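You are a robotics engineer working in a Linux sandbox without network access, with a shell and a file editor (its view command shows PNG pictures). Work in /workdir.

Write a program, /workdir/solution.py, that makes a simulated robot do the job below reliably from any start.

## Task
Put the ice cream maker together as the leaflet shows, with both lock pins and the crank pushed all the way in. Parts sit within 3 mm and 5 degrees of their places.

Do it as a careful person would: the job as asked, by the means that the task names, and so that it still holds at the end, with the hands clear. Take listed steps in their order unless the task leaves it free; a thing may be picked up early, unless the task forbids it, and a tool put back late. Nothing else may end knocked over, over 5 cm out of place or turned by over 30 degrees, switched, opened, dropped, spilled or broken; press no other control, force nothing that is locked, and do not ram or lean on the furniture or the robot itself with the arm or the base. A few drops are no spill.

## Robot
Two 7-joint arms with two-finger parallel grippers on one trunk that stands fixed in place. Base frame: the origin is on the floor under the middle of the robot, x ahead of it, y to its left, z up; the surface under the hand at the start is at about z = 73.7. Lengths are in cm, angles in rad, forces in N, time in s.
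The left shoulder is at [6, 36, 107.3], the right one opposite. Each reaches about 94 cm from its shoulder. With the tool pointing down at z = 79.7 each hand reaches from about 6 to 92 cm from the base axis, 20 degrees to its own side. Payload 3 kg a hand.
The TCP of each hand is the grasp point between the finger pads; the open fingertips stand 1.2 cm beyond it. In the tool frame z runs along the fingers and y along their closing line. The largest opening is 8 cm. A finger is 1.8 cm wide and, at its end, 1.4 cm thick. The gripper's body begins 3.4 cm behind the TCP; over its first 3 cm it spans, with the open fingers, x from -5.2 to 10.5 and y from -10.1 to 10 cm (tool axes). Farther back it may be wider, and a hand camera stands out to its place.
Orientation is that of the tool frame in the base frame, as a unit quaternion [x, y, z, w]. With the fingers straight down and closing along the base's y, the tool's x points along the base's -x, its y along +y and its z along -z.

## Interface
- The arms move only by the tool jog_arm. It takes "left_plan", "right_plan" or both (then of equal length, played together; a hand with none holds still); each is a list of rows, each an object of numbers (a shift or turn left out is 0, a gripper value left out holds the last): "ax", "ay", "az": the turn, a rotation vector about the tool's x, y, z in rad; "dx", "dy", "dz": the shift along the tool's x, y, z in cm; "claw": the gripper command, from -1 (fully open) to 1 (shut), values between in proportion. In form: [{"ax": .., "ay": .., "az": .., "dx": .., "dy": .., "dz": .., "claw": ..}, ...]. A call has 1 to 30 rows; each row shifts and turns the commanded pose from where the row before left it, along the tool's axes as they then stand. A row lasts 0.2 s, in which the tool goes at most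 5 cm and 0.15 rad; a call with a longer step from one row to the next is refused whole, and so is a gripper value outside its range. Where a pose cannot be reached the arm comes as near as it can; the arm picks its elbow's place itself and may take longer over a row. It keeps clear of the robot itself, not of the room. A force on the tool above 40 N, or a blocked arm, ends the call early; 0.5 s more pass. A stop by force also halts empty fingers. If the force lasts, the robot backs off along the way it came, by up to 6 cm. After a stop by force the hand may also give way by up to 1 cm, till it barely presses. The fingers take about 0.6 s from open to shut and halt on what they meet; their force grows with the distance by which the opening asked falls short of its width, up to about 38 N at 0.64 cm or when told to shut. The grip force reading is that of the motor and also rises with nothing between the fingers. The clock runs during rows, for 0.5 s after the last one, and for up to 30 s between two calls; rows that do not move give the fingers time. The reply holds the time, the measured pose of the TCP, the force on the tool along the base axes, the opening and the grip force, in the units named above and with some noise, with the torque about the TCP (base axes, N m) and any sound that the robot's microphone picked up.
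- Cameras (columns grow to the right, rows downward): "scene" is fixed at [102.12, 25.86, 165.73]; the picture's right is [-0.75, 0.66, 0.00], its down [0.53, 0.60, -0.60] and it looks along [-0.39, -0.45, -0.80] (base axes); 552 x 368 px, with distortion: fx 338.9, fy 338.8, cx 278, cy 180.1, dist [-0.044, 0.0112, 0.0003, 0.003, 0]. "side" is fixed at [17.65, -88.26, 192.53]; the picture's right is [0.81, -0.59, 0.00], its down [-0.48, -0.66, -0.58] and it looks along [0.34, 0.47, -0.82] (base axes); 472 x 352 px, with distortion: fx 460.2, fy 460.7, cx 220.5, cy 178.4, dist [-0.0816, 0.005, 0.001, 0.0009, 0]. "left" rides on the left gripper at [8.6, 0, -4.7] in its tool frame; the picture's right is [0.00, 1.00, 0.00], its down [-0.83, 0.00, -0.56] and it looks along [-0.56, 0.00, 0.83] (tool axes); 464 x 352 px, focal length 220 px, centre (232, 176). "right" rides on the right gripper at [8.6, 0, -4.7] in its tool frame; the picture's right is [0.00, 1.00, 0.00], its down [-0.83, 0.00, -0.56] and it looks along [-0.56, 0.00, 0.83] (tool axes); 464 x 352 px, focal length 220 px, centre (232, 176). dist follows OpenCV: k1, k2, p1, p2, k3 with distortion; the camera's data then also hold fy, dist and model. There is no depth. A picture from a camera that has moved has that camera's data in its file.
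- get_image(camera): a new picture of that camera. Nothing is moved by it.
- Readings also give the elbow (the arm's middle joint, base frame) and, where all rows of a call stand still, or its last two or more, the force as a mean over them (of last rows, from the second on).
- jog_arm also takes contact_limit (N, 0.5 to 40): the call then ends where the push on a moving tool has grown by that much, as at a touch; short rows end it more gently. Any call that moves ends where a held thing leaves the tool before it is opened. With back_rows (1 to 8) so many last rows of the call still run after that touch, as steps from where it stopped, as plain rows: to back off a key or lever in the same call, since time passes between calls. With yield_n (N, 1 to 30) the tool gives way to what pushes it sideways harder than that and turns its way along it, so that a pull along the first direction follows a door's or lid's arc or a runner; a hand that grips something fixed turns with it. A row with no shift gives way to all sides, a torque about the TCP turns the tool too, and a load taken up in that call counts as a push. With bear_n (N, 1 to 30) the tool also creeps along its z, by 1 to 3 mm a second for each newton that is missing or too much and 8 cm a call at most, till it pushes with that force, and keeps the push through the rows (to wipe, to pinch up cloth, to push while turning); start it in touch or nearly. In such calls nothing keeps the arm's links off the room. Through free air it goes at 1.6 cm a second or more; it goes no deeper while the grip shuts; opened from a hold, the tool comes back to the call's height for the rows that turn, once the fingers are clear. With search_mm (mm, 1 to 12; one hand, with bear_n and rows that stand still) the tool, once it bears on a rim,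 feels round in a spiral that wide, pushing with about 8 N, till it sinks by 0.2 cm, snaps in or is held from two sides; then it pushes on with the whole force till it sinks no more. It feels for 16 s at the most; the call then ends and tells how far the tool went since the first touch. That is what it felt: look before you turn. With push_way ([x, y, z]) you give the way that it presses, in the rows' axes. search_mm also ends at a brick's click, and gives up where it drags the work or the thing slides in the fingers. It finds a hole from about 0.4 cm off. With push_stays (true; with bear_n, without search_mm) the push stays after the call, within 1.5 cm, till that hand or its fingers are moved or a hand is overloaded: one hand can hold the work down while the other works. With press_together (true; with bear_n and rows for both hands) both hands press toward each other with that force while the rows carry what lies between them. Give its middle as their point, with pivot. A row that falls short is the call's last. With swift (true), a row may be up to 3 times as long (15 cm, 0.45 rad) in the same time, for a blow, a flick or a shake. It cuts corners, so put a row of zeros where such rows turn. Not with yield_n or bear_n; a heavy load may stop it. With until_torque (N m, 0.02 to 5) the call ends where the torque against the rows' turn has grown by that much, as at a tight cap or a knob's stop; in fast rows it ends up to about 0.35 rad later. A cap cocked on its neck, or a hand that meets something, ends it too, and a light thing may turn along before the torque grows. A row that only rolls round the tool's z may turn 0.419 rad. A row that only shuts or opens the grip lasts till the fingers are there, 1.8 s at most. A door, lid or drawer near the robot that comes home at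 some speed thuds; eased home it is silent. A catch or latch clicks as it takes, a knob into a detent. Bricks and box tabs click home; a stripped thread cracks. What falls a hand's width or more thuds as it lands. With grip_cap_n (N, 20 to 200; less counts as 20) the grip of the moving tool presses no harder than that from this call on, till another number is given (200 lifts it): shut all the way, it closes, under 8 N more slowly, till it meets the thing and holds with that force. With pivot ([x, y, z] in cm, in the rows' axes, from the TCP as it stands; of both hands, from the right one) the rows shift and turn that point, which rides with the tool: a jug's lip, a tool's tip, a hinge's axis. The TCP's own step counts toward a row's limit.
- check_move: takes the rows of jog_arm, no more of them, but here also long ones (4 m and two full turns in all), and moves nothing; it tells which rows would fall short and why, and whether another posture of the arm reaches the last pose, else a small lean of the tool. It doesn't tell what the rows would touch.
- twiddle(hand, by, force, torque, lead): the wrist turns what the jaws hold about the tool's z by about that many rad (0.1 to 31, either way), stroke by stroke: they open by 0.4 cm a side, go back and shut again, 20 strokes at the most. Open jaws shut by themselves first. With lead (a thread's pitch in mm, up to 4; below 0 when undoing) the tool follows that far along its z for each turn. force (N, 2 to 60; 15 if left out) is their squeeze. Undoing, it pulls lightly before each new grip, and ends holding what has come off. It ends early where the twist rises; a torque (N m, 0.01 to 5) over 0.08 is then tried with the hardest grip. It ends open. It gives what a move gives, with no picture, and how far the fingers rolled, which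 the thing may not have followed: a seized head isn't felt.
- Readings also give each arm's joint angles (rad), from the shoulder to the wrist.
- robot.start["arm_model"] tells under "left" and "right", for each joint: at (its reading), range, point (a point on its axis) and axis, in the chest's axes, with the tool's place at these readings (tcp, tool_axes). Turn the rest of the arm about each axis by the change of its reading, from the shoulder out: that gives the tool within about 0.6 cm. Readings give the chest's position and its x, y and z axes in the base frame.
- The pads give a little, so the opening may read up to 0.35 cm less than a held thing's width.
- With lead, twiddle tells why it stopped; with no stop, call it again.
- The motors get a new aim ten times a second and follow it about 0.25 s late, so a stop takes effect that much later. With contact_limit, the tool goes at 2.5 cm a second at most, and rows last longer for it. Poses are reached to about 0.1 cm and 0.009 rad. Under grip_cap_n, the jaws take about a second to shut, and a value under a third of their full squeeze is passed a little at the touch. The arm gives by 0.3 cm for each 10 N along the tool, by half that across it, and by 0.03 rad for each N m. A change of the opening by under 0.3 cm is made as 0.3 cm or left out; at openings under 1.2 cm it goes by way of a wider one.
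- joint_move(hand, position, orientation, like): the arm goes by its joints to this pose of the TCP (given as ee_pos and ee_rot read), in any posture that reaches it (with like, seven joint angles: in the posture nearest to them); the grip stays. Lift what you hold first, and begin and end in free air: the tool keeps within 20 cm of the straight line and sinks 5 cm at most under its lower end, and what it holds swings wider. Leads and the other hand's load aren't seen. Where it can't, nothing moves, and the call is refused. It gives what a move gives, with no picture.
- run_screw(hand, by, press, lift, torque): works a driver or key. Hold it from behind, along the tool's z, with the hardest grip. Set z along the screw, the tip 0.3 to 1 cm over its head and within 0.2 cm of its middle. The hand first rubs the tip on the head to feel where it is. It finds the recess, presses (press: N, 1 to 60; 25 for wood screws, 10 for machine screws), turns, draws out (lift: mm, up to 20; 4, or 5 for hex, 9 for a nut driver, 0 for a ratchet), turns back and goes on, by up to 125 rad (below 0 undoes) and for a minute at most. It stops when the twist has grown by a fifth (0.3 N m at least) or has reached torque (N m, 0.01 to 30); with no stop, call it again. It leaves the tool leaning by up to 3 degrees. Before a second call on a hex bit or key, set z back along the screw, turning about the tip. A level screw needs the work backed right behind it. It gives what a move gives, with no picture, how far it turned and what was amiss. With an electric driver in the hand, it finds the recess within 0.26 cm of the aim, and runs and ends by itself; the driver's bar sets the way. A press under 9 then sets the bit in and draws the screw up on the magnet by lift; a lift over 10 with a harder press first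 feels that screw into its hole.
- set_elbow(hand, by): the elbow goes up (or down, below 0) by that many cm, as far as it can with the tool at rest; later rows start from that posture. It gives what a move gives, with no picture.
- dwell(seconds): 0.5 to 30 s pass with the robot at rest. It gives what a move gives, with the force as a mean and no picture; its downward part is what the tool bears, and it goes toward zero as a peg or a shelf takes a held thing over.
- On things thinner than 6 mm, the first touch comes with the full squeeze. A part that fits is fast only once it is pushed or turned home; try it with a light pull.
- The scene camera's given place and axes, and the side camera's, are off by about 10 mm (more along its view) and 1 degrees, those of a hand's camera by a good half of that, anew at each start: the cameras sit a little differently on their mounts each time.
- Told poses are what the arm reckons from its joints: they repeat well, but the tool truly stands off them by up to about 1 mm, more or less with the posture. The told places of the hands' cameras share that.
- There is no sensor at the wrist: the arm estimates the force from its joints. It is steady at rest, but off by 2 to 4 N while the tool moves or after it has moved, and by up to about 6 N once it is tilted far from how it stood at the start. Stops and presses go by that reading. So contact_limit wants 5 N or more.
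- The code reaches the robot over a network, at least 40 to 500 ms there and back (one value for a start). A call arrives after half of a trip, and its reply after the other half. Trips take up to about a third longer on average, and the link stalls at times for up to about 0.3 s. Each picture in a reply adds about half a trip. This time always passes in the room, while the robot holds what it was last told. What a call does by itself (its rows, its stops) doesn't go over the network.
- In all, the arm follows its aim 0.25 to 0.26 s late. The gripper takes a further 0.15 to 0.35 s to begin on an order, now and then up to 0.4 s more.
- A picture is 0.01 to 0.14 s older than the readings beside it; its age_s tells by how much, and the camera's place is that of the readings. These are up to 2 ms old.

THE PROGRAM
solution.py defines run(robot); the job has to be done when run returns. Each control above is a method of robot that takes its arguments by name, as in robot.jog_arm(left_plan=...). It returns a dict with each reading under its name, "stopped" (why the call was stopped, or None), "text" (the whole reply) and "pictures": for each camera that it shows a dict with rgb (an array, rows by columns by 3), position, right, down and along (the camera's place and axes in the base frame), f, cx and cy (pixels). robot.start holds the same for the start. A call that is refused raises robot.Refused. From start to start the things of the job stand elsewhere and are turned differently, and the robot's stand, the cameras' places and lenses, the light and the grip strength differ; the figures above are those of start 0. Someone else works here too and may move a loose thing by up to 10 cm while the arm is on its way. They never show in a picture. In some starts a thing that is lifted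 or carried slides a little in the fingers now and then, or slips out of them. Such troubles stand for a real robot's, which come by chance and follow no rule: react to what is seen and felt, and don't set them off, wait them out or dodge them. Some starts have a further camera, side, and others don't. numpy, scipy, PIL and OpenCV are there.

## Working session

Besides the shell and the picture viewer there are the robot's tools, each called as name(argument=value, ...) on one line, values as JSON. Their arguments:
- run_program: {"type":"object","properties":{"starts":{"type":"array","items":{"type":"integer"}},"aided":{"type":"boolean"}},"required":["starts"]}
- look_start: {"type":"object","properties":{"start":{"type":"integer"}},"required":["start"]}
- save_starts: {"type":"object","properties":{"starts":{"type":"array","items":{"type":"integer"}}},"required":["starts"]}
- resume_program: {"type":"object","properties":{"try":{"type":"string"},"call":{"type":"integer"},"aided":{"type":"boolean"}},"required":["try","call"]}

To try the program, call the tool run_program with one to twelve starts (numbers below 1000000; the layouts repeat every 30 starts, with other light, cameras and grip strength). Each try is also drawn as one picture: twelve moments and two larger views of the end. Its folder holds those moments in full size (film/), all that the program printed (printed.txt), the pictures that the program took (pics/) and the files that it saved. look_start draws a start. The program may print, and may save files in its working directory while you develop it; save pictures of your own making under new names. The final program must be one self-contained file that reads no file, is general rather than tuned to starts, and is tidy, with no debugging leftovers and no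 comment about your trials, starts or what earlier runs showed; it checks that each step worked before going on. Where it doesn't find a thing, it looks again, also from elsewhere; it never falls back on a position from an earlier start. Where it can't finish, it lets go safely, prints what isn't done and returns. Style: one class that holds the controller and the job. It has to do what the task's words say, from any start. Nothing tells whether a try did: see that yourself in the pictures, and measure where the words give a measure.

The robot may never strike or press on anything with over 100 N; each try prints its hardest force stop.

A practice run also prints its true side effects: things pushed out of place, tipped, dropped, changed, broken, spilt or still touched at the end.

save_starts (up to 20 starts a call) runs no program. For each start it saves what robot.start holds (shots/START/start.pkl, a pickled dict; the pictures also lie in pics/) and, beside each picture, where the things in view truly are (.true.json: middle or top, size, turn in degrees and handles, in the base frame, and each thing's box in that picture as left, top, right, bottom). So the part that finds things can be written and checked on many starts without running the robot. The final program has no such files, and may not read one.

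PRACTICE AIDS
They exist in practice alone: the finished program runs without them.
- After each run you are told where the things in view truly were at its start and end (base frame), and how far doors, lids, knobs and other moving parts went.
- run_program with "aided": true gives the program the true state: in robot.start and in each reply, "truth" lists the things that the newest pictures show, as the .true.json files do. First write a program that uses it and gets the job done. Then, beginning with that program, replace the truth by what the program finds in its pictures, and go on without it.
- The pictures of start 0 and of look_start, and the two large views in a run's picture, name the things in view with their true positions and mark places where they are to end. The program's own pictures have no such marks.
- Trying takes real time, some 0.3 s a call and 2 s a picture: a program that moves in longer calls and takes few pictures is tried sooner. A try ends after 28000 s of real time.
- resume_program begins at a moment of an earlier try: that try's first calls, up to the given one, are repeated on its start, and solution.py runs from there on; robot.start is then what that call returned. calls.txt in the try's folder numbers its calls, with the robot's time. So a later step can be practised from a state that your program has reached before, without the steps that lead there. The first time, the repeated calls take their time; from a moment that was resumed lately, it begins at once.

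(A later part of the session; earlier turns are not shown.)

```bash
cd /workdir; sed -n 420,860p src/5_job.py
```

```text
                costs += [best(job.hand, [shift(*-job.way * back) @ job.seat @ grip]) for back in (0, job.run + 1)]
                costs.append(best(OTHER[job.hand], job.braces))
                costs.append(3 * (21 - norm((tubs - self.poses[name])[:, :2, 3], axis=1)).clip(0) * (name not in self.riders()))
            elif name not in self.done:
                costs.append(best(job.hand, [shift(z=28) @ pointing(a, p) for a, p in product((0, 180), (-15, 0, 15))]))
        return np.transpose(costs)

    def choose_station(self):
        """A free place and a turn for the tub where both arms work best, with a free straight way to it."""
        here = self.poses["tub"][:2, 3]
        spots = here + np.array(list(product(np.arange(-30, 12, 1.5), np.arange(-21, 22, 1.5))))
        low = cKDTree(self.obstacles("tub", *self.done)[:, :2])
        way = np.min([low.query(here + k * (spots - here))[0] for k in np.linspace(0, 1, 12)], axis=0)
        free = (self.inside(spots, *TRAY.values()) > 5.5) & (low.query(spots)[0] > 8.5) & (way >= min(7.8, low.query(here)[0] - 0.1))
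        for name in STEPS:
            if name not in self.done:
                free &= norm(spots - self.poses[name][:2, 3], axis=1) > 18
        tubs = np.array([shift(*spot, self.table) @ rz(yaw) for spot in [here, *spots[free]] for yaw in range(-110, 31, 10)])
        return tubs[np.argmin(self.station_costs(tubs).sum(1) + 0.05 * norm(tubs[:, :2, 3] - here, axis=1))]

    def slide_tub(self, goal):
        """Slides and turns the tub toward a pose, as far as one hold goes."""
        def way(grip, part):
            tub = self.poses["tub"]
            angle = wrap(heading(goal[:, 0]) - heading(tub[:, 0])) * part
            return [shift(*k * (goal - tub)[:2, 3]) @ tub @ rz(k * angle) @ grip.pose for k in np.linspace(0, 1, 7)]

        holds = GRIPS["pinned bracket" if "pin 2" in self.riders() else "bracket" if "frame" in self.riders() else "tub"]
        own, others, options = self.cloud("tub"), self.obstacles("tub"), []
        for hand, grip, part in product(SIDE, holds, (1, 0.5, 0)):
            tools = way(grip, part)
            cost = self.strain(hand, tools).max() + 20 * (1 - part) + grip.pose[2, 3]
            if cost < np.inf:
                cost += max(self.crowding(hand, tools[0], grip.opening, others, own),
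                            *(self.crowding(hand, tool, grip.opening, self.obstacles("tub", *self.riders())) for tool in tools))
                options.append((cost, hand, grip, part))
        for cost, hand, grip, part in sorted(options, key=lambda option: option[0])[:12]:
            self.park(OTHER[hand])
            if cost < np.inf and self.reachable(hand, *way(grip, part)):
                break
        else:
            raise RuntimeError("there is no hold to move the tub by")
        self.take_hold("tub", hand, grip)
        tools = way(grip, part)
        path = [pose for a, b in zip(tools, tools[1:]) for pose in self.line(hand, a, b, np.linspace(0.2, 1, 5))]
        try:
            self.play(hand, self.rows(hand, path))
        finally:
            self.place("tub", self.tool(hand) @ inv(grip.pose))
            self.set_fingers(hand, grip.opening)
        self.locate("tub", hand)

    def arrange_tub(self):
        """Brings the tub to where both hands reach all that is left to do."""
        for _ in range(4):
            goal = self.choose_station()
            now, then = self.station_costs(np.array([self.poses["tub"], goal]))
            if now.max() < then.max() + (4 if self.done else 2):
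                return
            self.slide_tub(goal)

    # ------------------------------------------------------------ handling parts

    def take_hold(self, name, hand, grip, stand_off=5):
        """Comes near, makes sure that the thing is still there, and shuts the fingers on it."""
        self.set_fingers(hand, grip.opening)
        self.travel(hand, self.raised(hand, self.poses[name] @ grip.pose @ shift(z=-stand_off)))
        for approach in (self.move, self.settle):
            if not self.refit(name, [self.picture(hand)], (0.4, 0.4, 0.08, 0.5, 0.5, 3)):
                raise RuntimeError(f"the {name} is no longer where it was")
            tool = self.poses[name] @ grip.pose
            approach(hand, tool @ shift(z=-4))
        if self.feel(hand, (tool - self.tool(hand))[:3, 3], 7):
            if norm((tool - self.tool(hand))[:3, 3]) > 0.5:
                tips = [(0, side * (grip.opening / 2 + 0.7), 1.2) for side in (1, -1)]
                self.clutter = np.concatenate([self.clutter, transform(self.tool(hand), tips)])
                raise RuntimeError(f"the fingers met something on the way to the {name}")
            self.move(hand, self.tool(hand) @ shift(z=-0.15))
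        self.set_fingers(hand, 0)
        excess = self.opening(hand) - grip.width
        if not -0.2 - 0.15 * grip.width < excess < 0.4 + 0.15 * grip.width:
            self.set_fingers(hand, grip.opening)
            raise RuntimeError(f"the fingers did not get the {name}")
        return SimpleNamespace(name=name, hand=hand, pose=inv(self.tool(hand)) @ self.poses[name], width=self.opening(hand),
                               share=0.6, mishaps=0, fetched=grip.cost >= FETCH or excess > 0.35)

    def pick(self, name):
        for hand in (STEPS[name].hand, OTHER[STEPS[name].hand]):
            self.park(OTHER[hand])
            grip = self.choose_grip(name, hand)
            if grip:
                break
        else:
            raise RuntimeError(f"no hand can get at the {name}")
        self.held = self.take_hold(name, hand, grip)
        self.move(hand, shift(z=3) @ self.tool(hand), pace=1)
        self.move(hand, self.raised(hand, self.tool(hand)), pace=3.5)
        centred = shift(*-transform(self.held.pose, grip.pose[2, 3] * UP)) @ self.held.pose
        self.see_held([centred @ guess for guess in grip.guesses])

    def release(self, back=0 * UP):
        """Opens the fingers a little and draws them off the part."""
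        held, self.held = self.held, None
        self.poses[held.name] = self.tool(held.hand) @ held.pose
        self.set_fingers(held.hand, held.width + 1.0)
        self.move(held.hand, shift(*back) @ self.tool(held.hand) @ shift(z=-4), pace=1.5)

    def set_down(self):
        """Puts the held part on the free spot from which it is best taken anew, or else back where it was."""
        name, hand, in_hand = self.held.name, self.held.hand, self.held.pose
        self.park(OTHER[hand])
        taker, others = STEPS[name].hand, self.obstacles(name)
        places = np.array([self.poses[name], *(self.free_places(name) if name != "dasher" else [])])
        tools = places @ inv(in_hand)
        costs = self.rate(hand, tools, self.held.width + 1, others) + 100 * (np.arange(len(places)) == 0)
        onward = self.seat_costs(name, taker)
        handy = self.strain(taker, [shift(*place[:3, 3]) @ DOWN for place in places]) < 1
        for i in np.flatnonzero(handy & (costs < 100))[:25]:
            costs[i] += min(0, (self.grip_costs(name, taker, places[i]) + onward).min() - 50)
        best = self.cheapest(hand, tools, costs)
        if best is None:
            self.held.fetched = False
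            raise RuntimeError(f"there is no place to put the {name} down")
        self.travel(hand, shift(z=5) @ tools[best])
        self.see_held()
        self.settle(hand, shift(z=5) @ places[best] @ inv(self.held.pose))
        self.feel(hand, -6.5 * UP, 7, 0.25)
        self.release()
        self.poses[name] = places[best]

    def hand_over(self):
        """Lets the other hand take the held part by a grip that serves at the seat; tells whether there was one."""
        name, giver, taker = self.held.name, self.held.hand, OTHER[self.held.hand]
        spot = shift(*self.poses["tub"][:3, 3] + [0, 0, 36])
        offers = [spot @ rz(-SIDE[giver] * way) @ pointing(0, lean) @ rz(roll)
                  for way, lean, roll in product((45, 70, 95), (45, 65), range(0, 360, 45))]
        onward = self.seat_costs(name, taker)
        onward[onward >= FETCH] = np.inf
        takes = [self.grip_costs(name, taker, offer @ self.held.pose, transform(offer, HAND_CLOUD)) + onward for offer in offers]
        self.park(taker)
        best = self.cheapest(giver, offers, self.strain(giver, offers) + np.min(takes, axis=1))
        if best is None:
            return False
        self.travel(giver, offers[best])
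        self.see_held()
        origin, self.poses[name] = self.poses[name], self.tool(giver) @ self.held.pose
        try:
            held = self.take_hold(name, taker, GRIPS[kind_of(name)][takes[best].argmin()], 12)
            self.release()
        finally:
            self.poses[name] = origin
        self.held = held
        self.park(giver)
        self.see_held()
        return True

    def aim(self, name, seat):
        """Measures the part and the tub in the same pictures, and lines the part up just short of its way in."""
        job, hand = STEPS[name], self.held.hand

        def ready(back):
            return self.poses["tub"] @ shift(*-job.way * (job.run + back)) @ seat @ inv(self.held.pose)

        views = []
        for aside in (-4, 4):
            tool = shift(z=4) @ ready(1.5) @ shift(y=aside)
            tools = [shift(*nearer * unit((self.shoulders[hand] - tool[:3, 3])[:2])) @ tool for nearer in (0, 3, 6)]
            tool = tools[np.argmin(self.strain(hand, tools) + [0, 3, 6])]
            (self.move if views else self.travel)(hand, tool)
            views.append(self.see_held())
        if not self.refit("tub", views, (0.4, 0.4, 0.1, 0.2, 0.2, 3)):
            raise RuntimeError("the tub is no longer where it was")
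        self.move(hand, ready(0.8), pace=2)
        self.see_held()
        self.settle(hand, ready(0.5))

    def way_in(self, name):
        return self.poses["tub"][:3, :3] @ STEPS[name].way

    def short_by(self, name):
        """How far the held part still has to go to its seat."""
        job = STEPS[name]
        return (job.seat - inv(self.poses["tub"]) @ self.tool(self.held.hand) @ self.held.pose)[:3, 3] @ job.way

    def lower_in(self, name, seat):
        hand = self.held.hand
        self.aim(name, seat)
        if self.short_by(name) < 6 or not self.feel(hand, -UP * (self.short_by(name) - 2.5), 8, 0.5):
            self.settle(hand, self.poses["tub"] @ shift(z=self.short_by(name)) @ seat @ inv(self.held.pose))
            if not self.feel(hand, -UP * (self.short_by(name) + 0.8), 9, 0.2):
                raise RuntimeError(f"the {name} meets no seat")
        if self.short_by(name) > 0.3:
            self.feel_round(hand, -UP, 12)
        if self.short_by(name) > 1.0:
            raise RuntimeError(f"the {name} does not go in")
        self.release()

    def brace(self, name, pushing):
        """Sets the other hand's fingertips behind the tub, in line with a push by the tool at the pose pushing."""
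        job = STEPS[name]
        hand = OTHER[job.hand]
        self.park(job.hand)
        best = self.cheapest(hand, self.poses["tub"] @ job.braces, self.brace_costs(name, pushing))
        if best is None:
            raise RuntimeError("the other hand cannot get behind the tub")
        self.set_fingers(hand, 0)
        self.travel(hand, self.poses["tub"] @ shift(*job.way * 1.5 + 3 * UP) @ job.braces[best])
        if not self.refit("tub", [self.picture(hand)], (0.3, 0.3, 0.05, 0, 0, 2)):
            raise RuntimeError("the tub is no longer where it was")
        self.move(hand, self.poses["tub"] @ shift(*job.way) @ job.braces[best], pace=2)
        self.backing = self.poses["tub"] @ job.braces[best]
        self.settle(hand, self.backing)

    def push_home(self, name, end):
        """Pushes in stages to the tool's place end, on till the stop is felt, and eases off again."""
        hand, other = STEPS[name].hand, OTHER[STEPS[name].hand]
        way = self.way_in(name)
        for stages in range(int(norm(end - self.tool(hand)[:3, 3]) / 1.8) + 1, 0, -1):
            # Both arms yield to the fit's drag; unless that is made up for, the tub leans and the part binds.
            self.play(other, self.rows(other, [shift(*(self.backing - self.tool(other))[:2, 3]) @ self.tool(other)]))
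            rest = (end - self.tool(hand)[:3, 3]) * [1, 1, 0]
            if self.feel(hand, rest - way * (rest @ way) * (1 - 1 / stages), 20, 0.15):
                break
        else:
            self.feel(hand, way * 3, 12, 0.12)
        back = np.clip(GIVE * (self.force(other) - self.force(hand)) @ way / 2, 0, 1.5)
        self.move(hand, shift(*-way * back) @ self.tool(hand), pace=0.4)

    def unbrace(self, name):
        hand = OTHER[STEPS[name].hand]
        self.move(hand, shift(*self.way_in(name) * 1.5) @ self.tool(hand), pace=0.6)

    def start_in(self, name):
        """Gets the held part's tip into its hole. A tight fit feels like a rim; only a harder push tells them apart."""
        job, held, hand = STEPS[name], self.held, self.held.hand
        way, start, share = self.way_in(name), self.tool(hand), held.share
        blocked = self.feel(hand, way * (1.6 + GIVE * 0.7 * job.force), 0.7 * job.force, 0.1)
        if blocked:
            self.feel_round(hand, way, job.force)
            # Both hands give way at a stop, which leaves the tub leaning.
            depth = (self.tool(hand) - start - self.tool(OTHER[hand]) + self.backing)[:3, 3] @ way - 0.4
            self.settle(hand, shift(*depth * way) @ start)
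            self.move(OTHER[hand], self.backing, pace=0.5)
            blocked = depth < 1.4 and self.feel(hand, way * (1.6 - depth + GIVE * job.force), job.force, 0.1)
        self.see_held()
        askew = between((self.tool(hand) @ held.pose)[:3, :3] @ job.way, way) > 12 or held.share < 0.5 * share
        if blocked or askew or self.short_by(name) > job.run - 0.8:
            held.fetched = askew
            self.move(hand, shift(*-way) @ start, pace=0.5)
            raise RuntimeError(f"the {name} missed its hole")

    def push_in(self, name, seat):
        self.brace(name, self.poses["tub"] @ seat @ inv(self.held.pose))
        self.aim(name, seat)
        end = self.tool(self.held.hand)[:3, 3] + self.way_in(name) * self.short_by(name)
        self.start_in(name)
        self.push_home(name, end)
        self.unbrace(name)
        self.release(-self.way_in(name))

    def press_in(self, name):
        """Pushes a pin or the crank that sticks out, with the shut fingertips."""
        job, short = STEPS[name], self.seat_error(name)[0]
        tools = self.poses["tub"] @ job.seat @ job.presses
        best = self.cheapest(job.hand, tools, self.rate(job.hand, tools, 0, self.obstacles(name), self.cloud(name)))
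        if best is None:
            raise RuntimeError(f"the hand cannot get at the {name}")
        self.brace(name, tools[best])
        self.set_fingers(job.hand, 0)
        start = self.poses["tub"] @ shift(*-job.way * (short + 1)) @ job.seat @ job.presses[best]
        self.travel(job.hand, start)
        self.push_home(name, start[:3, 3] + self.way_in(name) * (short + 1))
        self.move(job.hand, start, pace=0.6)
        self.unbrace(name)

    def seat_error(self, name):
        """How far a part stands short of its seat and beside it, and by what angle it is off."""
        job = STEPS[name]
        pose = inv(job.seat) @ inv(self.poses["tub"]) @ self.poses[name]
        centre = job.way * (SHAPES[kind_of(name)].middle @ job.way)
        gap = centre - transform(pose, centre)
        angle = np.degrees(norm(rotvec(pose))) if name == "frame" else between(pose[:3, :3] @ job.way, job.way)
        return gap @ job.way, norm(np.cross(gap, job.way)), angle

    def is_seated(self, name):
        short, beside, angle = self.seat_error(name)
        return -0.6 < short < 0.35 and beside < 0.5 and angle < 5

    def inspect(self, name, hand):
        """Looks at the tub and the part just put there; tells whether it sits in its seat."""
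        job = STEPS[name]
        views = self.look_at(hand, transform(self.poses["tub"], job.seat[:3, 3] * [0.5, 0.5, 0] + 13 * UP), 22)
        if not self.refit("tub", views, (0.5, 0.5, 0.1, 0, 0, 4)):
            raise RuntimeError("the tub is no longer where it was")
        starts = [self.poses[name], *self.seat_guesses(name)]
        return self.refit(name, views, (0.3, 0.3, 0.3, 2, 2, 3), starts) and self.is_seated(name)

    def crank_angle(self):
        return np.degrees(rotvec(inv(self.poses["tub"] @ STEPS["crank"].seat) @ self.poses["crank"])[0])

    def turn_crank(self, first, last):
        """Turns the crank by its handle from one angle to another; the hand leans along with it."""
        job = STEPS["crank"]
        hand, others = job.hand, self.obstacles("crank")
        cranks = np.array([self.poses["tub"] @ job.seat @ rx(angle) for angle in np.linspace(first, last, 14)])
        strokes = [cranks @ shift(z=-7.5) @ rx(-(first + last) / 2) @ hold for hold in HANDLE_HOLDS]
        costs = sum(self.rate(hand, [tools[k] for tools in strokes], 4, others, self.cloud("crank", cranks[k])) for k in (0, -1))
        best = self.cheapest(hand, strokes, costs)
        if best is None:
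            raise RuntimeError("the hand cannot get at the crank's handle")
        tool, *path = strokes[best]
        self.set_fingers(hand, 4)
        self.travel(hand, tool @ shift(z=-4))
        self.settle(hand, tool @ shift(z=-3))
        if self.feel(hand, (tool - self.tool(hand))[:3, 3], 7):
            raise RuntimeError("the fingers met something on the way to the handle")
        self.set_fingers(hand, 0)
        try:
            self.play(hand, self.rows(hand, path))
            self.poses["crank"] = cranks[-1]
        finally:
            self.set_fingers(hand, 5)
            self.move(hand, self.tool(hand) @ shift(z=-5), pace=1.5)

    def hang_crank(self):
        """Turns the crank till it hangs as the leaflet shows it; tells whether it does and still sits home."""
        for _ in range(3):
            angle = self.crank_angle()
            if abs(angle) < 2.5:
                break
            # Pads and wrist give a little, so the hand goes past the bottom.
            stops = np.linspace(angle, -2 * np.sign(angle), int(abs(angle) / 40) + 2)
            for first, last in zip(stops, stops[1:]):
                self.turn_crank(first, last)
            if not self.inspect("crank", STEPS["crank"].hand):
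                return False
        return abs(self.crank_angle()) < 3.5

    def recover(self):
        """Notes a part that was lost or is badly held, and takes both hands away."""
        held = self.held
        if held and self.opening(held.hand) < 0.15:
            self.poses[held.name], self.held = shift(*self.tool(held.hand)[:2, 3], self.table + 0.6), None
        elif held:
            held.mishaps += 1
            if held.mishaps == 2 or held.share < 0.15 or self.opening(held.hand) < held.width / 2:
                held.width, held.fetched = self.opening(held.hand), True
        for hand in SIDE:
            self.move(hand, self.raised(hand, self.tool(hand)), pace=2)
        for hand in SIDE:
            self.park(hand)

    def choose_seat(self):
        """The pose in the tub that the held part is best brought to, or None if it has to be taken anew."""
        held = self.held
        self.park(OTHER[held.hand])
        seats, tools, costs = self.seatings(held.name, held.hand, held.pose, held.width)
        best = None if held.fetched else self.cheapest(held.hand, tools, costs)
        return None if best is None else seats[best]

    def attempt(self, name):
        """Takes a part a stage further; tells whether it then sits in its seat."""
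        job = STEPS[name]
        if not self.held:
            self.arrange_tub()
            self.locate(name, job.hand)
            if job.braces and name in self.riders():
                self.press_in(name)
                return self.inspect(name, job.hand)
            if self.is_seated(name):
                return True
            self.pick(name)
        seat = self.choose_seat()
        lay_flat = name in ("dasher", "frame") and between(self.poses[name][:3, 2], UP) > 45
        if seat is None and lay_flat and self.hand_over():
            seat = self.choose_seat()
        if seat is None:
            self.set_down()
            return False
        hand = self.held.hand
        (self.push_in if job.braces else self.lower_in)(name, seat)
        return self.inspect(name, hand)

    def install(self, name):
        for retry in range(8):
            try:
                if retry:
                    self.recover()
                    self.locate("tub", OTHER[self.held.hand] if self.held else STEPS[name].hand)
                if self.attempt(name) and (name != "crank" or self.hang_crank()):
                    self.done.append(name)
                    return
            except (RuntimeError, self.robot.Refused) as mishap:
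                print(f"{name}: {mishap}")
        raise RuntimeError(f"the {name} could not be fitted")

    def withdraw(self):
        """Puts down what is still held, at the worst anywhere on its tray, and takes both hands away."""
        for retry in range(3):
            try:
                self.recover()
                if self.held and retry:
                    self.park(self.held.hand)
                    self.feel(self.held.hand, -FREE_HEIGHT * UP, 7, 0.5)
                    self.release()
                elif self.held:
                    self.set_down()
                for hand in SIDE:
                    self.park(hand)
                return
            except (RuntimeError, self.robot.Refused) as mishap:
                print(f"withdrawing: {mishap}")

    def run(self):
        try:
            self.survey()
            for name in STEPS:
                self.install(name)
        except (RuntimeError, self.robot.Refused) as mishap:
            print(f"Stopped: {mishap}. Not done: {', '.join(name for name in STEPS if name not in self.done)}")
        self.withdraw()


def run(robot):
    Assembler(robot).run()
```

```bash
cd /workdir; cat src/1_geometry.py src/2_shapes.py
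```

```text
"""Puts the hand-cranked ice cream maker together with two arms and their hand cameras.

Lengths are in cm, angles in degrees unless they are rotation vectors, and poses are 4 x 4 matrices.
"""
from contextlib import suppress
from itertools import combinations, product
from types import SimpleNamespace

import cv2
import numpy as np
from numpy.linalg import inv, norm
from scipy.cluster.hierarchy import fclusterdata
from scipy.ndimage import gaussian_filter1d, maximum_filter
from scipy.optimize import least_squares
from scipy.spatial import ConvexHull, cKDTree
from scipy.spatial.transform import Rotation


# ---------------------------------------------------------------- poses

def shift(x=0.0, y=0.0, z=0.0):
    pose = np.eye(4)
    pose[:3, 3] = x, y, z
    return pose


def turn(vector):
    pose = np.eye(4)
    pose[:3, :3] = cv2.Rodrigues(np.array(vector, float))[0]
    return pose


def rx(angle):
    return turn([np.radians(angle), 0, 0])


def ry(angle):
    return turn([0, np.radians(angle), 0])


def rz(angle):
    return turn([0, 0, np.radians(angle)])


def rotvec(pose):
    return Rotation.from_matrix(pose[:3, :3]).as_rotvec()


def transform(pose, points):
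    return np.asarray(points) @ pose[:3, :3].T + pose[:3, 3]


def unit(vectors):
    return vectors / np.maximum(norm(vectors, axis=-1, keepdims=True), 1e-9)


def wrap(angle):
    return (angle + 180) % 360 - 180


def heading(vector):
    return np.degrees(np.arctan2(vector[1], vector[0]))


def between(a, b):
    return np.degrees(np.arctan2(norm(np.cross(a, b)), np.dot(a, b)))


def ramp(value, zero, one):
    return np.clip((value - zero) / (one - zero), 0, 1)


SAME = np.eye(4)
DOWN = ry(180)
UP = np.array([0.0, 0.0, 1.0])


# ---------------------------------------------------------------- shapes of the things

PLAIN, GREEN, RED, PALE, BRASS, STEEL, FOREIGN = range(7)


def solid(outline, profile, colour, pose=SAME):
    """A body made of an outline, scaled and lifted by each (scale, z) of a closed profile."""
    rings = [[(x * scale, y * scale, z) for x, y in outline] for scale, z in profile]
    return transform(pose, rings), colour


def arc(radius, angles):
    return [(radius * np.cos(a), radius * np.sin(a)) for a in np.radians(angles)]


def lathe(profile, colour, pose=SAME, sides=24):
    return solid(arc(1 + (np.pi / sides) ** 2 / 6, np.arange(sides) * 360 / sides), profile, colour, pose)


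def rod(radius, start, end, colour, pose=SAME, bevels=(0.0, 0.0)):
    profile = [(0, start), (radius - bevels[0], start), (radius, start + bevels[0]),
               (radius, end - bevels[1]), (radius - bevels[1], end), (0, end)]
    return lathe(list(dict.fromkeys(profile)), colour, pose, 16)


def prism(outline, start, end, colour, pose=SAME):
    middle = np.mean(outline, axis=0)
    return solid(outline - middle, [(0, start), (1, start), (1, end), (0, end)], colour, pose @ shift(*middle))


def box(xs, ys, zs, colour, pose=SAME):
    return prism([(xs[0], ys[0]), (xs[1], ys[0]), (xs[1], ys[1]), (xs[0], ys[1])], *zs, colour, pose)


def shape_of(solids, spacing, grain=0.0):
    """Triangles of the solids, and marks along every edge that may show as a crease or an outline.

    grain is the size of the details that the solids leave out.
    """
    triangles, colours, marks = [], [], []
    for a, colour in solids:
        b, d = np.roll(a, -1, 1), np.roll(a, -1, 0)
        c = np.roll(b, -1, 0)
        faces = np.stack([np.stack([a, b, c], 2), np.stack([a, c, d], 2)]).reshape(-1, 3, 3)
        faces = faces[norm(np.cross(faces[:, 1] - faces[:, 0], faces[:, 2] - faces[:, 0]), axis=1) > 1e-6]
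        triangles.extend(faces)
        colours.extend([colour] * len(faces))
        normal = unit(np.cross(c - a, d - b))
        for end, other in ((b, np.roll(normal, 1, 0)), (d, np.roll(normal, 1, 1))):
            for p, q, one, two in zip(*(array.reshape(-1, 3) for array in (a, end, normal, other))):
                length = norm(q - p)
                if length > 0.01 and norm(np.cross(one, two)) > 0.02:
                    count = int(np.ceil(length / spacing))
                    marks.extend([*(p + (q - p) * (k + 0.5) / count), *(q - p) / length, *one, *two, length / count]
                                 for k in range(count))
    marks, triangles = np.array(marks), np.array(triangles)
    normals = marks[:, 6:12].reshape(-1, 2, 3)
    middle = (triangles.min((0, 1)) + triangles.max((0, 1))) / 2
    return SimpleNamespace(
        triangles=triangles, colours=np.array(colours), points=marks[:, :3], tangents=marks[:, 3:6],
        normals=normals, lengths=marks[:, 12], crease=normals.prod(1).sum(1) < 0.8, middle=middle,
        radius=norm(triangles - middle, axis=2).max(), grain=grain,
        cloud=marks[np.unique(np.round(marks[:, :3] / 0.6), axis=0, return_index=True)[1], :3])


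def tub_solids():
    """Origin under the middle, the label and the pin holes toward -y, the crank's side toward +x."""
    solids = [lathe([(0, 0), (6.8, 0), (7.78, 12.5), (7.15, 12.9), (6.2, 1.2), (0, 1.2)], PLAIN, sides=36),
              lathe([(7.3, 9.5), (7.6, 9.5), (7.66, 10.3), (7.3, 10.3)], PLAIN, sides=36)]
    for end in (1, -1):
        solids.append(rod(0.48, 1.5, 1.74, GREEN, shift(8.1 * end, 0, 14.0) @ rx(90)))
        solids += [box(sorted(np.multiply(xs, end)), ys, zs, GREEN) for xs, ys, zs in (
            ((6.92, 9.3), (0.77, 2.03), (12.8, 15.16)), ((6.92, 9.3), (-1.73, -0.77), (12.8, 15.16)),
            ((9.4, 9.78), (-1.73, 2.03), (12.8, 15.16)), ((7.65, 9.78), (-1.73, 2.03), (12.55, 12.8)),
            ((7.72, 8.05), (-0.95, 0.95), (9.6, 12.5)))]
    return solids


def dasher_solids():
    """Origin at the foot; the slots of the paddles are drawn as plain patches."""
    solids = [rod(0.41, 0, 14.2, STEEL, bevels=(0.22, 0.22))]
    for side in map(rz, (0, 90, 180, 270)):
        solids.append(prism([(0, 2.3), (2.9, 2.3), (3.5, 2.9), (3.5, 9.2), (0, 9.2)], -0.15, 0.15, PALE, side @ rx(90)))
        solids += [box((1.1, 2.7), (-0.16, 0.16), (z - 0.52, z + 0.52), PLAIN, side) for z in (3.85, 5.75, 7.65)]
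    return solids


def frame_solids():
    """Origin between the feet, the tube toward +x."""
    return [box((-9.3, 9.3), (-0.7, 0.7), (2.4, 3.38), GREEN),
            box((6.9, 9.3), (-0.7, 0.7), (0, 2.4), GREEN), box((-9.3, -6.9), (-0.7, 0.7), (0, 2.4), GREEN),
            lathe([(0, 2.4), (2.08, 2.4), (2.08, 5.1), (1.9, 5.4), (1.3, 5.7), (0, 5.8)], GREEN),
            lathe([(0.7, 0), (1, 0), (1, 8.25), (0.7, 8.25)], GREEN, shift(z=4.4) @ ry(90))]


def crank_solids():
    """Origin where the shaft, which points toward -x, meets the arm, which hangs toward -z."""
    section = [(0.12, -0.75), (0.52, -0.75), (0.64, -0.6), (0.64, 0.6), (0.52, 0.75), (0.12, 0.75), (0, 0.6), (0, -0.6)]
    return [rod(0.5, -8.95, 0.3, STEEL, ry(90), (0.2, 0)), prism(section, -8.22, 0.72, GREEN),
            rod(1.0, 0.75, 6.1, RED, shift(z=-7.5) @ ry(90), (0.28, 0.32))]


SHAPES = {
    "tray": shape_of([solid([(13.25, 15), (-13.25, 15), (-13.25, -15), (13.25, -15)],
                            [(0, 0), (1, 0), (1, 1.45), (0.96, 1.45), (0.96, 0.6), (0, 0.6)], PLAIN)], 0.8),
    "tub": shape_of(tub_solids(), 0.3),
    "framed tub": shape_of(tub_solids() + [(rings + 12.8 * UP, colour) for rings, colour in frame_solids()], 0.35),
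    "can": shape_of([lathe([(0, 0), (3.97, 0), (4, 10.8), (3.7, 10.8), (3.7, 0.4), (0, 0.4)], PALE, sides=36)], 0.4),
    "dasher": shape_of(dasher_solids(), 0.4),
    "cover": shape_of([lathe([(0.47, 0), (4.44, 0), (4.44, 1.02), (4.28, 1.2), (1.2, 1.2), (1.2, 2.5), (0.47, 2.5)],
                             PALE, sides=36)], 0.3),
    "gear": shape_of([lathe([(0.47, 0), (1.9, 0), (1.9, 1.2), (0.6, 1.2), (0.47, 1.05)], BRASS, sides=36)], 0.25, 0.2),
    "frame": shape_of(frame_solids(), 0.35),
    "pin": shape_of([rod(0.8, -1.6, 0, RED, rx(-90), (0.19, 0)), rod(0.3, -0.3, 3.2, STEEL, rx(-90), (0, 0.22))], 0.15),
    "crank": shape_of(crank_solids(), 0.3),
}
PADS = shape_of([box((-0.87, 0.87), (4, 4.85), (-0.5, 1.06), PLAIN, rz(side)) for side in (0, 180)], 0.15)
FINGER = shape_of([box((-0.95, 0.95), (0, 1.5), (-0.65, 1.1), PLAIN),
                   prism([(0.8, -0.5), (1.8, -3.4), (3.3, -3.4), (1.7, -0.5)], -1.1, 1.1, PLAIN, ry(90) @ rz(90))], 1.0)
```

```bash
cd /workdir; cat src/3_vision.py
```

```text
# ---------------------------------------------------------------- seeing

MOUNT = shift(8.6, 0, -4.7) @ ry(-34.28) @ rz(90)
# By colour: how far its edges are where they seem, and how surely it shows (metal mirrors the room).
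EDGE_WEIGHT = np.array([0.3, 1, 1, 1, 1, 0.3, 0])
TINT_WEIGHT = np.array([0, 0.9, 0.9, 0.35, 0.3, 0, 0])


def smoothed(rgb):
    return cv2.GaussianBlur(rgb.astype(np.float32), (0, 0), 0.6)


def make_view(picture, tool, opening, correction):
    """A hand camera's picture with its pose, the tool's pose and the fingers that stand in it."""
    told = shift(*picture["position"])
    told[:3, :3] = Rotation.from_matrix(np.array([picture[k] for k in ("right", "down", "along")]).T).as_matrix()
    rgb = np.ascontiguousarray(picture["rgb"], np.uint8)
    return SimpleNamespace(
        rgb=rgb, smooth=smoothed(rgb), told=told, tool=tool,
        pose=told @ correction, f=picture["f"], centre=np.array([picture["cx"], picture["cy"]]) - 0.5,
        blind=np.concatenate([transform(tool @ rz(a) @ shift(y=opening / 2), FINGER.triangles) for a in (0, 180)]))


def shrunk(view, factor):
    if factor <= 1:
        return view
    rgb = cv2.resize(view.rgb, None, fx=1 / factor, fy=1 / factor, interpolation=cv2.INTER_AREA)
    return SimpleNamespace(**dict(vars(view), rgb=rgb, smooth=smoothed(rgb), f=view.f / factor,
                                  centre=(view.centre + 0.5) / factor - 0.5))


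def project(view, points):
    local = transform(inv(view.pose), points)
    return local[..., :2] / np.maximum(local[..., 2:], 0.01) * view.f + view.centre


def in_picture(view, pixels, margin=3):
    return ((pixels > margin) & (pixels < np.array(view.rgb.shape[1::-1]) - 1 - margin)).all(-1)


def sample(image, pixels, mode=cv2.INTER_LINEAR):
    return cv2.remap(image, pixels.astype(np.float32), None, mode, borderMode=cv2.BORDER_REPLICATE)


def open_mask(view):
    """1 where the picture shows the room rather than the fingers."""
    mask = np.ones(view.rgb.shape[:2], np.uint8)
    for corners in project(view, view.blind):
        cv2.fillConvexPoly(mask, np.round(corners).astype(np.int32), 0)
    return cv2.erode(mask, np.ones((7, 7), np.uint8), borderValue=0)


def tints(rgb):
    """How much each pixel looks like each of the colours, from 0 to 1."""
    r, g, b = np.moveaxis(rgb, -1, 0)
    green = ramp((g - r) / (g + r + 20), -0.01, 0.1)
    red = ramp((r - 2 * g + b) / (r + 30), 0.14, 0.3)
    pale = ramp((r - b) / (r + b + 10), 0.26, 0.12) * ramp(g, 25, 60) * (1 - green)
    brass = ramp((g - b) / (g + b + 20), 0.2, 0.36) * (1 - green) * (1 - red)
    return np.stack([0 * r, green, red, pale, brass, pale, 0 * r], -1)


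def first_hits(triangles, points):
    """For rays from the origin to points: the point's distance over that of the first triangle met, and which."""
    a, b, c = np.moveaxis(triangles, 1, 0)
    volume = (a * np.cross(b, c)).sum(1)
    front = np.flatnonzero(volume < -1e-7)
    shares = [points.astype(np.float32) @ (np.cross(p[front], q[front]) / volume[front, None]).astype(np.float32).T
              for p, q in ((b, c), (c, a), (a, b))]
    nearness = sum(shares) * (np.minimum.reduce(shares) > -1e-5)
    return nearness.max(1), front[nearness.argmax(1)]


def visible_marks(shape, pose, eye, blind):
    """The marks that an eye sees of a shape, with the colours on their two sides and their weights."""
    points = transform(pose, shape.points) - eye
    facing = np.einsum("nkj,nj->nk", shape.normals @ pose[:3, :3].T, points) < 0
    outline = facing[:, 0] != facing[:, 1]
    kept = np.flatnonzero(outline | (shape.crease & facing[:, 0]))
    triangles = np.concatenate([transform(pose, shape.triangles), blind]) - eye
    colours = np.concatenate([shape.colours, np.full(len(blind), FOREIGN)])
    distance = norm(points, axis=1)
    kept = kept[(first_hits(triangles, points[kept])[0] - 1) * distance[kept] < 0.05]
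    tangents = shape.tangents[kept] @ pose[:3, :3].T
    across = np.cross(unit(points[kept]), tangents)
    sides = []
    for sign in (-1, 1):
        nearness, which = first_hits(triangles, points[kept] + sign * unit(across) * distance[kept, None] / 220)
        sides.append(np.where(nearness > 0, colours[which], PLAIN))
    weights = shape.lengths[kept] * norm(across, axis=1) * EDGE_WEIGHT[np.array(sides)].max(0)
    weights *= np.where(sides[0] != sides[1], 1, np.where(outline[kept], 0.7, 0.4))
    return points[kept] + eye, tangents, np.transpose(sides), weights


def measure_edges(shape, pose, view, blind, offsets):
    """For each mark seen: its place, its pixels per cm of motion, its weight and the edge strength across it."""
    points, tangents, sides, weights = visible_marks(shape, pose, view.pose[:3, 3], np.concatenate([view.blind, *blind]))
    seen = in_picture(view, project(view, points)) & (weights > 0)
    if not seen.any():
        return None
    points, tangents, sides, weights = points[seen], tangents[seen], sides[seen], weights[seen]
    pixels = project(view, points)
    along = unit(project(view, points + 0.01 * tangents) - pixels)
    across = along[:, ::-1] * [-1, 1]
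    gains = np.stack([((project(view, points + step) - pixels) * across).sum(1) * 100 for step in np.eye(3) / 100], 1)
    line = pixels[:, None] + offsets[:, None] * across[:, None]

    def band(aside, ahead):
        return sample(view.smooth, line + (aside * across + ahead * along)[:, None], cv2.INTER_CUBIC).clip(0)

    a, b, c, d = band(-0.7, -0.9), band(-0.7, 0.9), band(0.7, -0.9), band(0.7, 0.9)
    step, slant = norm(c + d - a - b, axis=2) / 2.8, norm(b + d - a - c, axis=2) / 3.6
    trust = step ** 2 / (step ** 2 + (3 * slant) ** 2 + (2.5 + 0.015 * norm(a + d, axis=2)) ** 2)
    before, after = tints(band(-1.5, 0)), tints(band(1.5, 0))
    rows = np.arange(len(points))
    for colour, inside, outside in ((sides[:, 0], before, after), (sides[:, 1], after, before)):
        bounded = (sides[:, 0] != sides[:, 1]) & (sides.max(1) != FOREIGN)
        likeness = ramp(inside[rows, :, colour] - 0.6 * outside[rows, :, colour] * bounded[:, None], 0, 0.6)
        trust *= 1 - TINT_WEIGHT[colour, None] * (1 - likeness)
    return points, gains, weights * np.minimum(norm(gains, axis=1), 12), step, trust


def fit(shape, pose, views, axes, spread, blind=(), reach=8):
    """Moves a shape till its edges lie on those in the views.

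    spread tells how far it may be off along and (in degrees) about the given axes, reach how many pixels.
    Gives the pose and the share of its edges that the views confirm.
    """
    spread = np.r_[spread[:3], np.radians(spread[3:])] + 1e-6
    local, x, share = inv(axes) @ pose, np.zeros(6), 0.0
    dice = np.random.default_rng(0)
    for width in (reach, (reach + 3) / 2, 3, 2.5):
        offsets = np.arange(-width, width + 0.1, 0.5)
        found = [edges for edges in (measure_edges(shape, pose, view, blind, offsets) for view in views) if edges]
        if not found:
            return pose, 0.0
        points, gains, weights, step, trust = map(np.concatenate, zip(*found))
        gains = gains @ axes[:3, :3]
        slope = np.c_[gains, np.cross(transform(inv(axes), points) - x[:3], gains)] * spread
        left, mid, right = step[:, :-2], step[:, 1:-1], step[:, 2:]
        peaks = trust[:, 1:-1] * ((mid > left) & (mid >= right))
        places = offsets[1:-1] + 0.25 * ((right - left) / np.maximum(2 * mid - left - right, 1e-6)).clip(-1, 1)
        prior, change = x / spread, np.zeros(6)
        if width > 3:
            table = np.pad(gaussian_filter1d(peaks, 1.8, axis=1, mode="constant"), ((0, 0), (1, 1))) * 4.5
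            stiffness = slope.T @ (slope * weights[:, None]) / weights.sum()
            for pixels in (width / 2, width / 3, width / 5, 0.7):
                trials = dice.multivariate_normal(change, inv(np.eye(6) + 2 * stiffness / pixels ** 2), 250)
                trials[0] = change
                cells = np.round((slope @ trials.T + width) * 2).astype(int).clip(0, len(offsets) - 1)
                merit = weights @ np.take_along_axis(table, cells, 1) / weights.sum()
                change = trials[np.argmax(merit - 0.004 * ((prior + trials) ** 2).sum(1))]
        for blur in (1.0, 1.0, 0.8, 0.8, 0.6, 0.6, 0.5, 0.5, 0.5):
            misses = places - (slope @ change)[:, None]
            belief = peaks * np.exp(-0.5 * (misses / blur) ** 2)
            belief *= (weights / (belief.sum(1) + 0.25))[:, None]
            change = np.linalg.solve(slope.T @ (slope * belief.sum(1)[:, None]) + 6 * np.eye(6),
                                     slope.T @ (belief * places).sum(1) - 6 * prior)
        share = weights @ (peaks * np.exp(-0.5 * misses ** 2)).max(1) / (weights.sum() + 10)
        x += change * spread
        pose = axes @ shift(*x[:3]) @ turn(x[3:]) @ local
    return pose, share


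def plan_layer(views, masks, grid, height):
    """The views laid on a level grid at a height: mean edge strength in eight directions, then mean tints."""
    total, count = 0, np.float32(0.5)
    directions = np.float32(arc(1, np.arange(8) * 45))
    for view, mask in zip(views, masks):
        pixels = project(view, grid + height * UP)
        seen = sample(mask, pixels).astype(np.float32)[..., None]
        image = sample(view.smooth, pixels)
        dx, dy = (cv2.Sobel(np.log(image + 30), -1, *order) / 8 for order in ((0, 1), (1, 0)))
        edge = np.stack([(dx * dx - dy * dy).sum(2), 2 * (dx * dy).sum(2)], 2)
        edge /= norm(edge, axis=2, keepdims=True) + 0.06 ** 2
        total += seen * np.concatenate([cv2.GaussianBlur(edge, (0, 0), 0.6) @ directions.T, tints(image)], 2)
        count = count + seen
    return np.ascontiguousarray(np.moveaxis(total / count, 2, 0))


def search(shape, rest, period, views, low, high, count):
    """Likely poses of a shape that lies as in the pose rest, turned any way, between two corners of the table."""
    cell = max(0.25, shape.radius / 40)
    rest = shift(*-transform(rest, shape.middle)[:2]) @ rest
    points, tangents, sides, weights = visible_marks(shape, rest, rest[2, 3] * UP + [0.01, 0.02, 80], np.zeros((0, 3, 3)))
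    chosen = np.searchsorted(np.cumsum(weights) / weights.sum(), (np.arange(120) + 0.5) / 120)
    border = int(shape.radius / cell) + 4
    xs, ys = (np.arange(a - border * cell, b + border * cell, cell) for a, b in zip(low, high))
    grid = np.stack([*np.meshgrid(xs, ys, indexing="ij"), np.zeros((len(xs), len(ys)))], 2)
    masks = [open_mask(view) for view in views]
    heights = np.round(points[:, 2] * 2) / 2

    def window(layer, point):
        i, j = np.round(point[:2] / cell).astype(int) + border
        return layer[i:i + len(xs) - 2 * border, j:j + len(ys) - 2 * border]

    yaws = np.arange(0, period or 1, min(12, np.degrees(1.5 * cell / shape.radius)))
    scores = np.zeros((len(yaws), len(xs) - 2 * border, len(ys) - 2 * border), np.float32)
    for height in set(heights[chosen]):
        layer, level = plan_layer(views, masks, grid, height), chosen[heights[chosen] == height]
        for score, yaw in zip(scores, yaws):
            spots, normals = transform(rz(yaw), points[level]), transform(rz(yaw - 90), unit(tangents[level] * [1, 1, 0]))
            for spot, normal, (before, after) in zip(spots, normals, sides[level]):
                score += window(layer[round(heading(normal) / 22.5) % 8], spot)
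                for colour, other, aside in ((before, after, -0.3 * normal), (after, before, 0.3 * normal)):
                    if colour != PLAIN:
                        score += 0.5 * window(layer[8 + colour], spot + aside)
                        if other != colour:
                            score -= 0.3 * window(layer[8 + colour], spot - 2 * aside)
    best = scores.max(0)
    tops = sorted(zip(*np.nonzero(best == maximum_filter(best, 7))), key=lambda top: -best[top])[:count]
    return [shift(xs[i + border], ys[j + border]) @ rz(yaws[scores[:, i, j].argmax()]) @ rest for i, j in tops]


def match_features(views):
    """Rows of two views' numbers and the directions, each in its camera, of a spot that both show."""
    sift, found, rows = cv2.SIFT_create(contrastThreshold=0.01, enable_precise_upscale=True), [], []
    for view in views:
        mask = cv2.erode(open_mask(view), np.ones((31, 31), np.uint8))
        keys, codes = sift.detectAndCompute(cv2.cvtColor(view.rgb, cv2.COLOR_RGB2GRAY), mask)
        small = np.array([key.size < 8 for key in keys])
        rays = np.array([[*(key.pt - view.centre) / view.f, 1] for key in keys])
        found.append((rays[small], np.sqrt(codes / codes.sum(1, keepdims=True))[small]))
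    for i, j in combinations(range(len(views)), 2):
        rows += [[i, j, *found[i][0][best.queryIdx], *found[j][0][best.trainIdx]]
                 for best, second in cv2.BFMatcher().knnMatch(found[i][1], found[j][1], k=2)
                 if best.distance < 0.7 * second.distance]
    return np.array(rows)


def find_tcp(views, mount):
    """Where the camera has the point midway between the wide open pads."""
    views = [SimpleNamespace(**dict(vars(view), pose=mount, blind=view.blind[:0])) for view in views]
    fits = [fit(PADS, shift(z=z), views, SAME, (0.3, 0.3, 0.3, 0, 0, 0)) for z in np.arange(-1.2, 1.3, 0.6)]
    return transform(inv(mount), max(fits, key=lambda result: result[1])[0][:3, 3])


def calibrate(views):
    """How the camera truly sits against its told pose, and the spots of the room that showed this."""
    told, matches = np.array([view.told for view in views]), match_features(views)

    def rays(correction, rows):
        one, two = (told @ correction)[rows[:, :2].astype(int).T]
        return (one[:, :3, 3], two[:, :3, 3] - one[:, :3, 3],
                unit(np.einsum("nij,nj->ni", one[:, :3, :3], rows[:, 2:5])),
                unit(np.einsum("nij,nj->ni", two[:, :3, :3], rows[:, 5:8])))

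    def misses(correction, rows):
        _, base, a, b = rays(correction, rows)
        across_a, across_b = np.cross(base, a), np.cross(base, b)
        return views[0].f * (a * across_b).sum(1) / np.hypot(norm(across_a, axis=1), norm(across_b, axis=1))

    def solve(model, x):
        for gate, scale in ((20, 3), (5, 1), (2, 0.5)):
            rows = matches[abs(misses(model(x), matches)) < gate]
            x = least_squares(lambda y: misses(model(y), rows), x, loss="cauchy", f_scale=scale, x_scale="jac").x
        return model(x)

    mount = np.mean([inv(view.tool) @ view.told for view in views], axis=0)
    tcp = find_tcp(views, mount @ solve(lambda x: shift(*x[:3]) @ turn(x[3:]), np.zeros(6)))
    correction = solve(lambda x: shift(*inv(mount)[:3, 3]) @ turn(x) @ shift(*-tcp), np.zeros(3))
    origin, base, a, b = rays(correction, matches[abs(misses(correction, matches)) < 0.6])
    across = np.cross(a, b)
    depth = (np.cross(base, b) * across).sum(1) / (across ** 2).sum(1)
    return correction, (origin + a * depth[:, None])[(norm(across, axis=1) > 0.15) & (depth > 10)]
```

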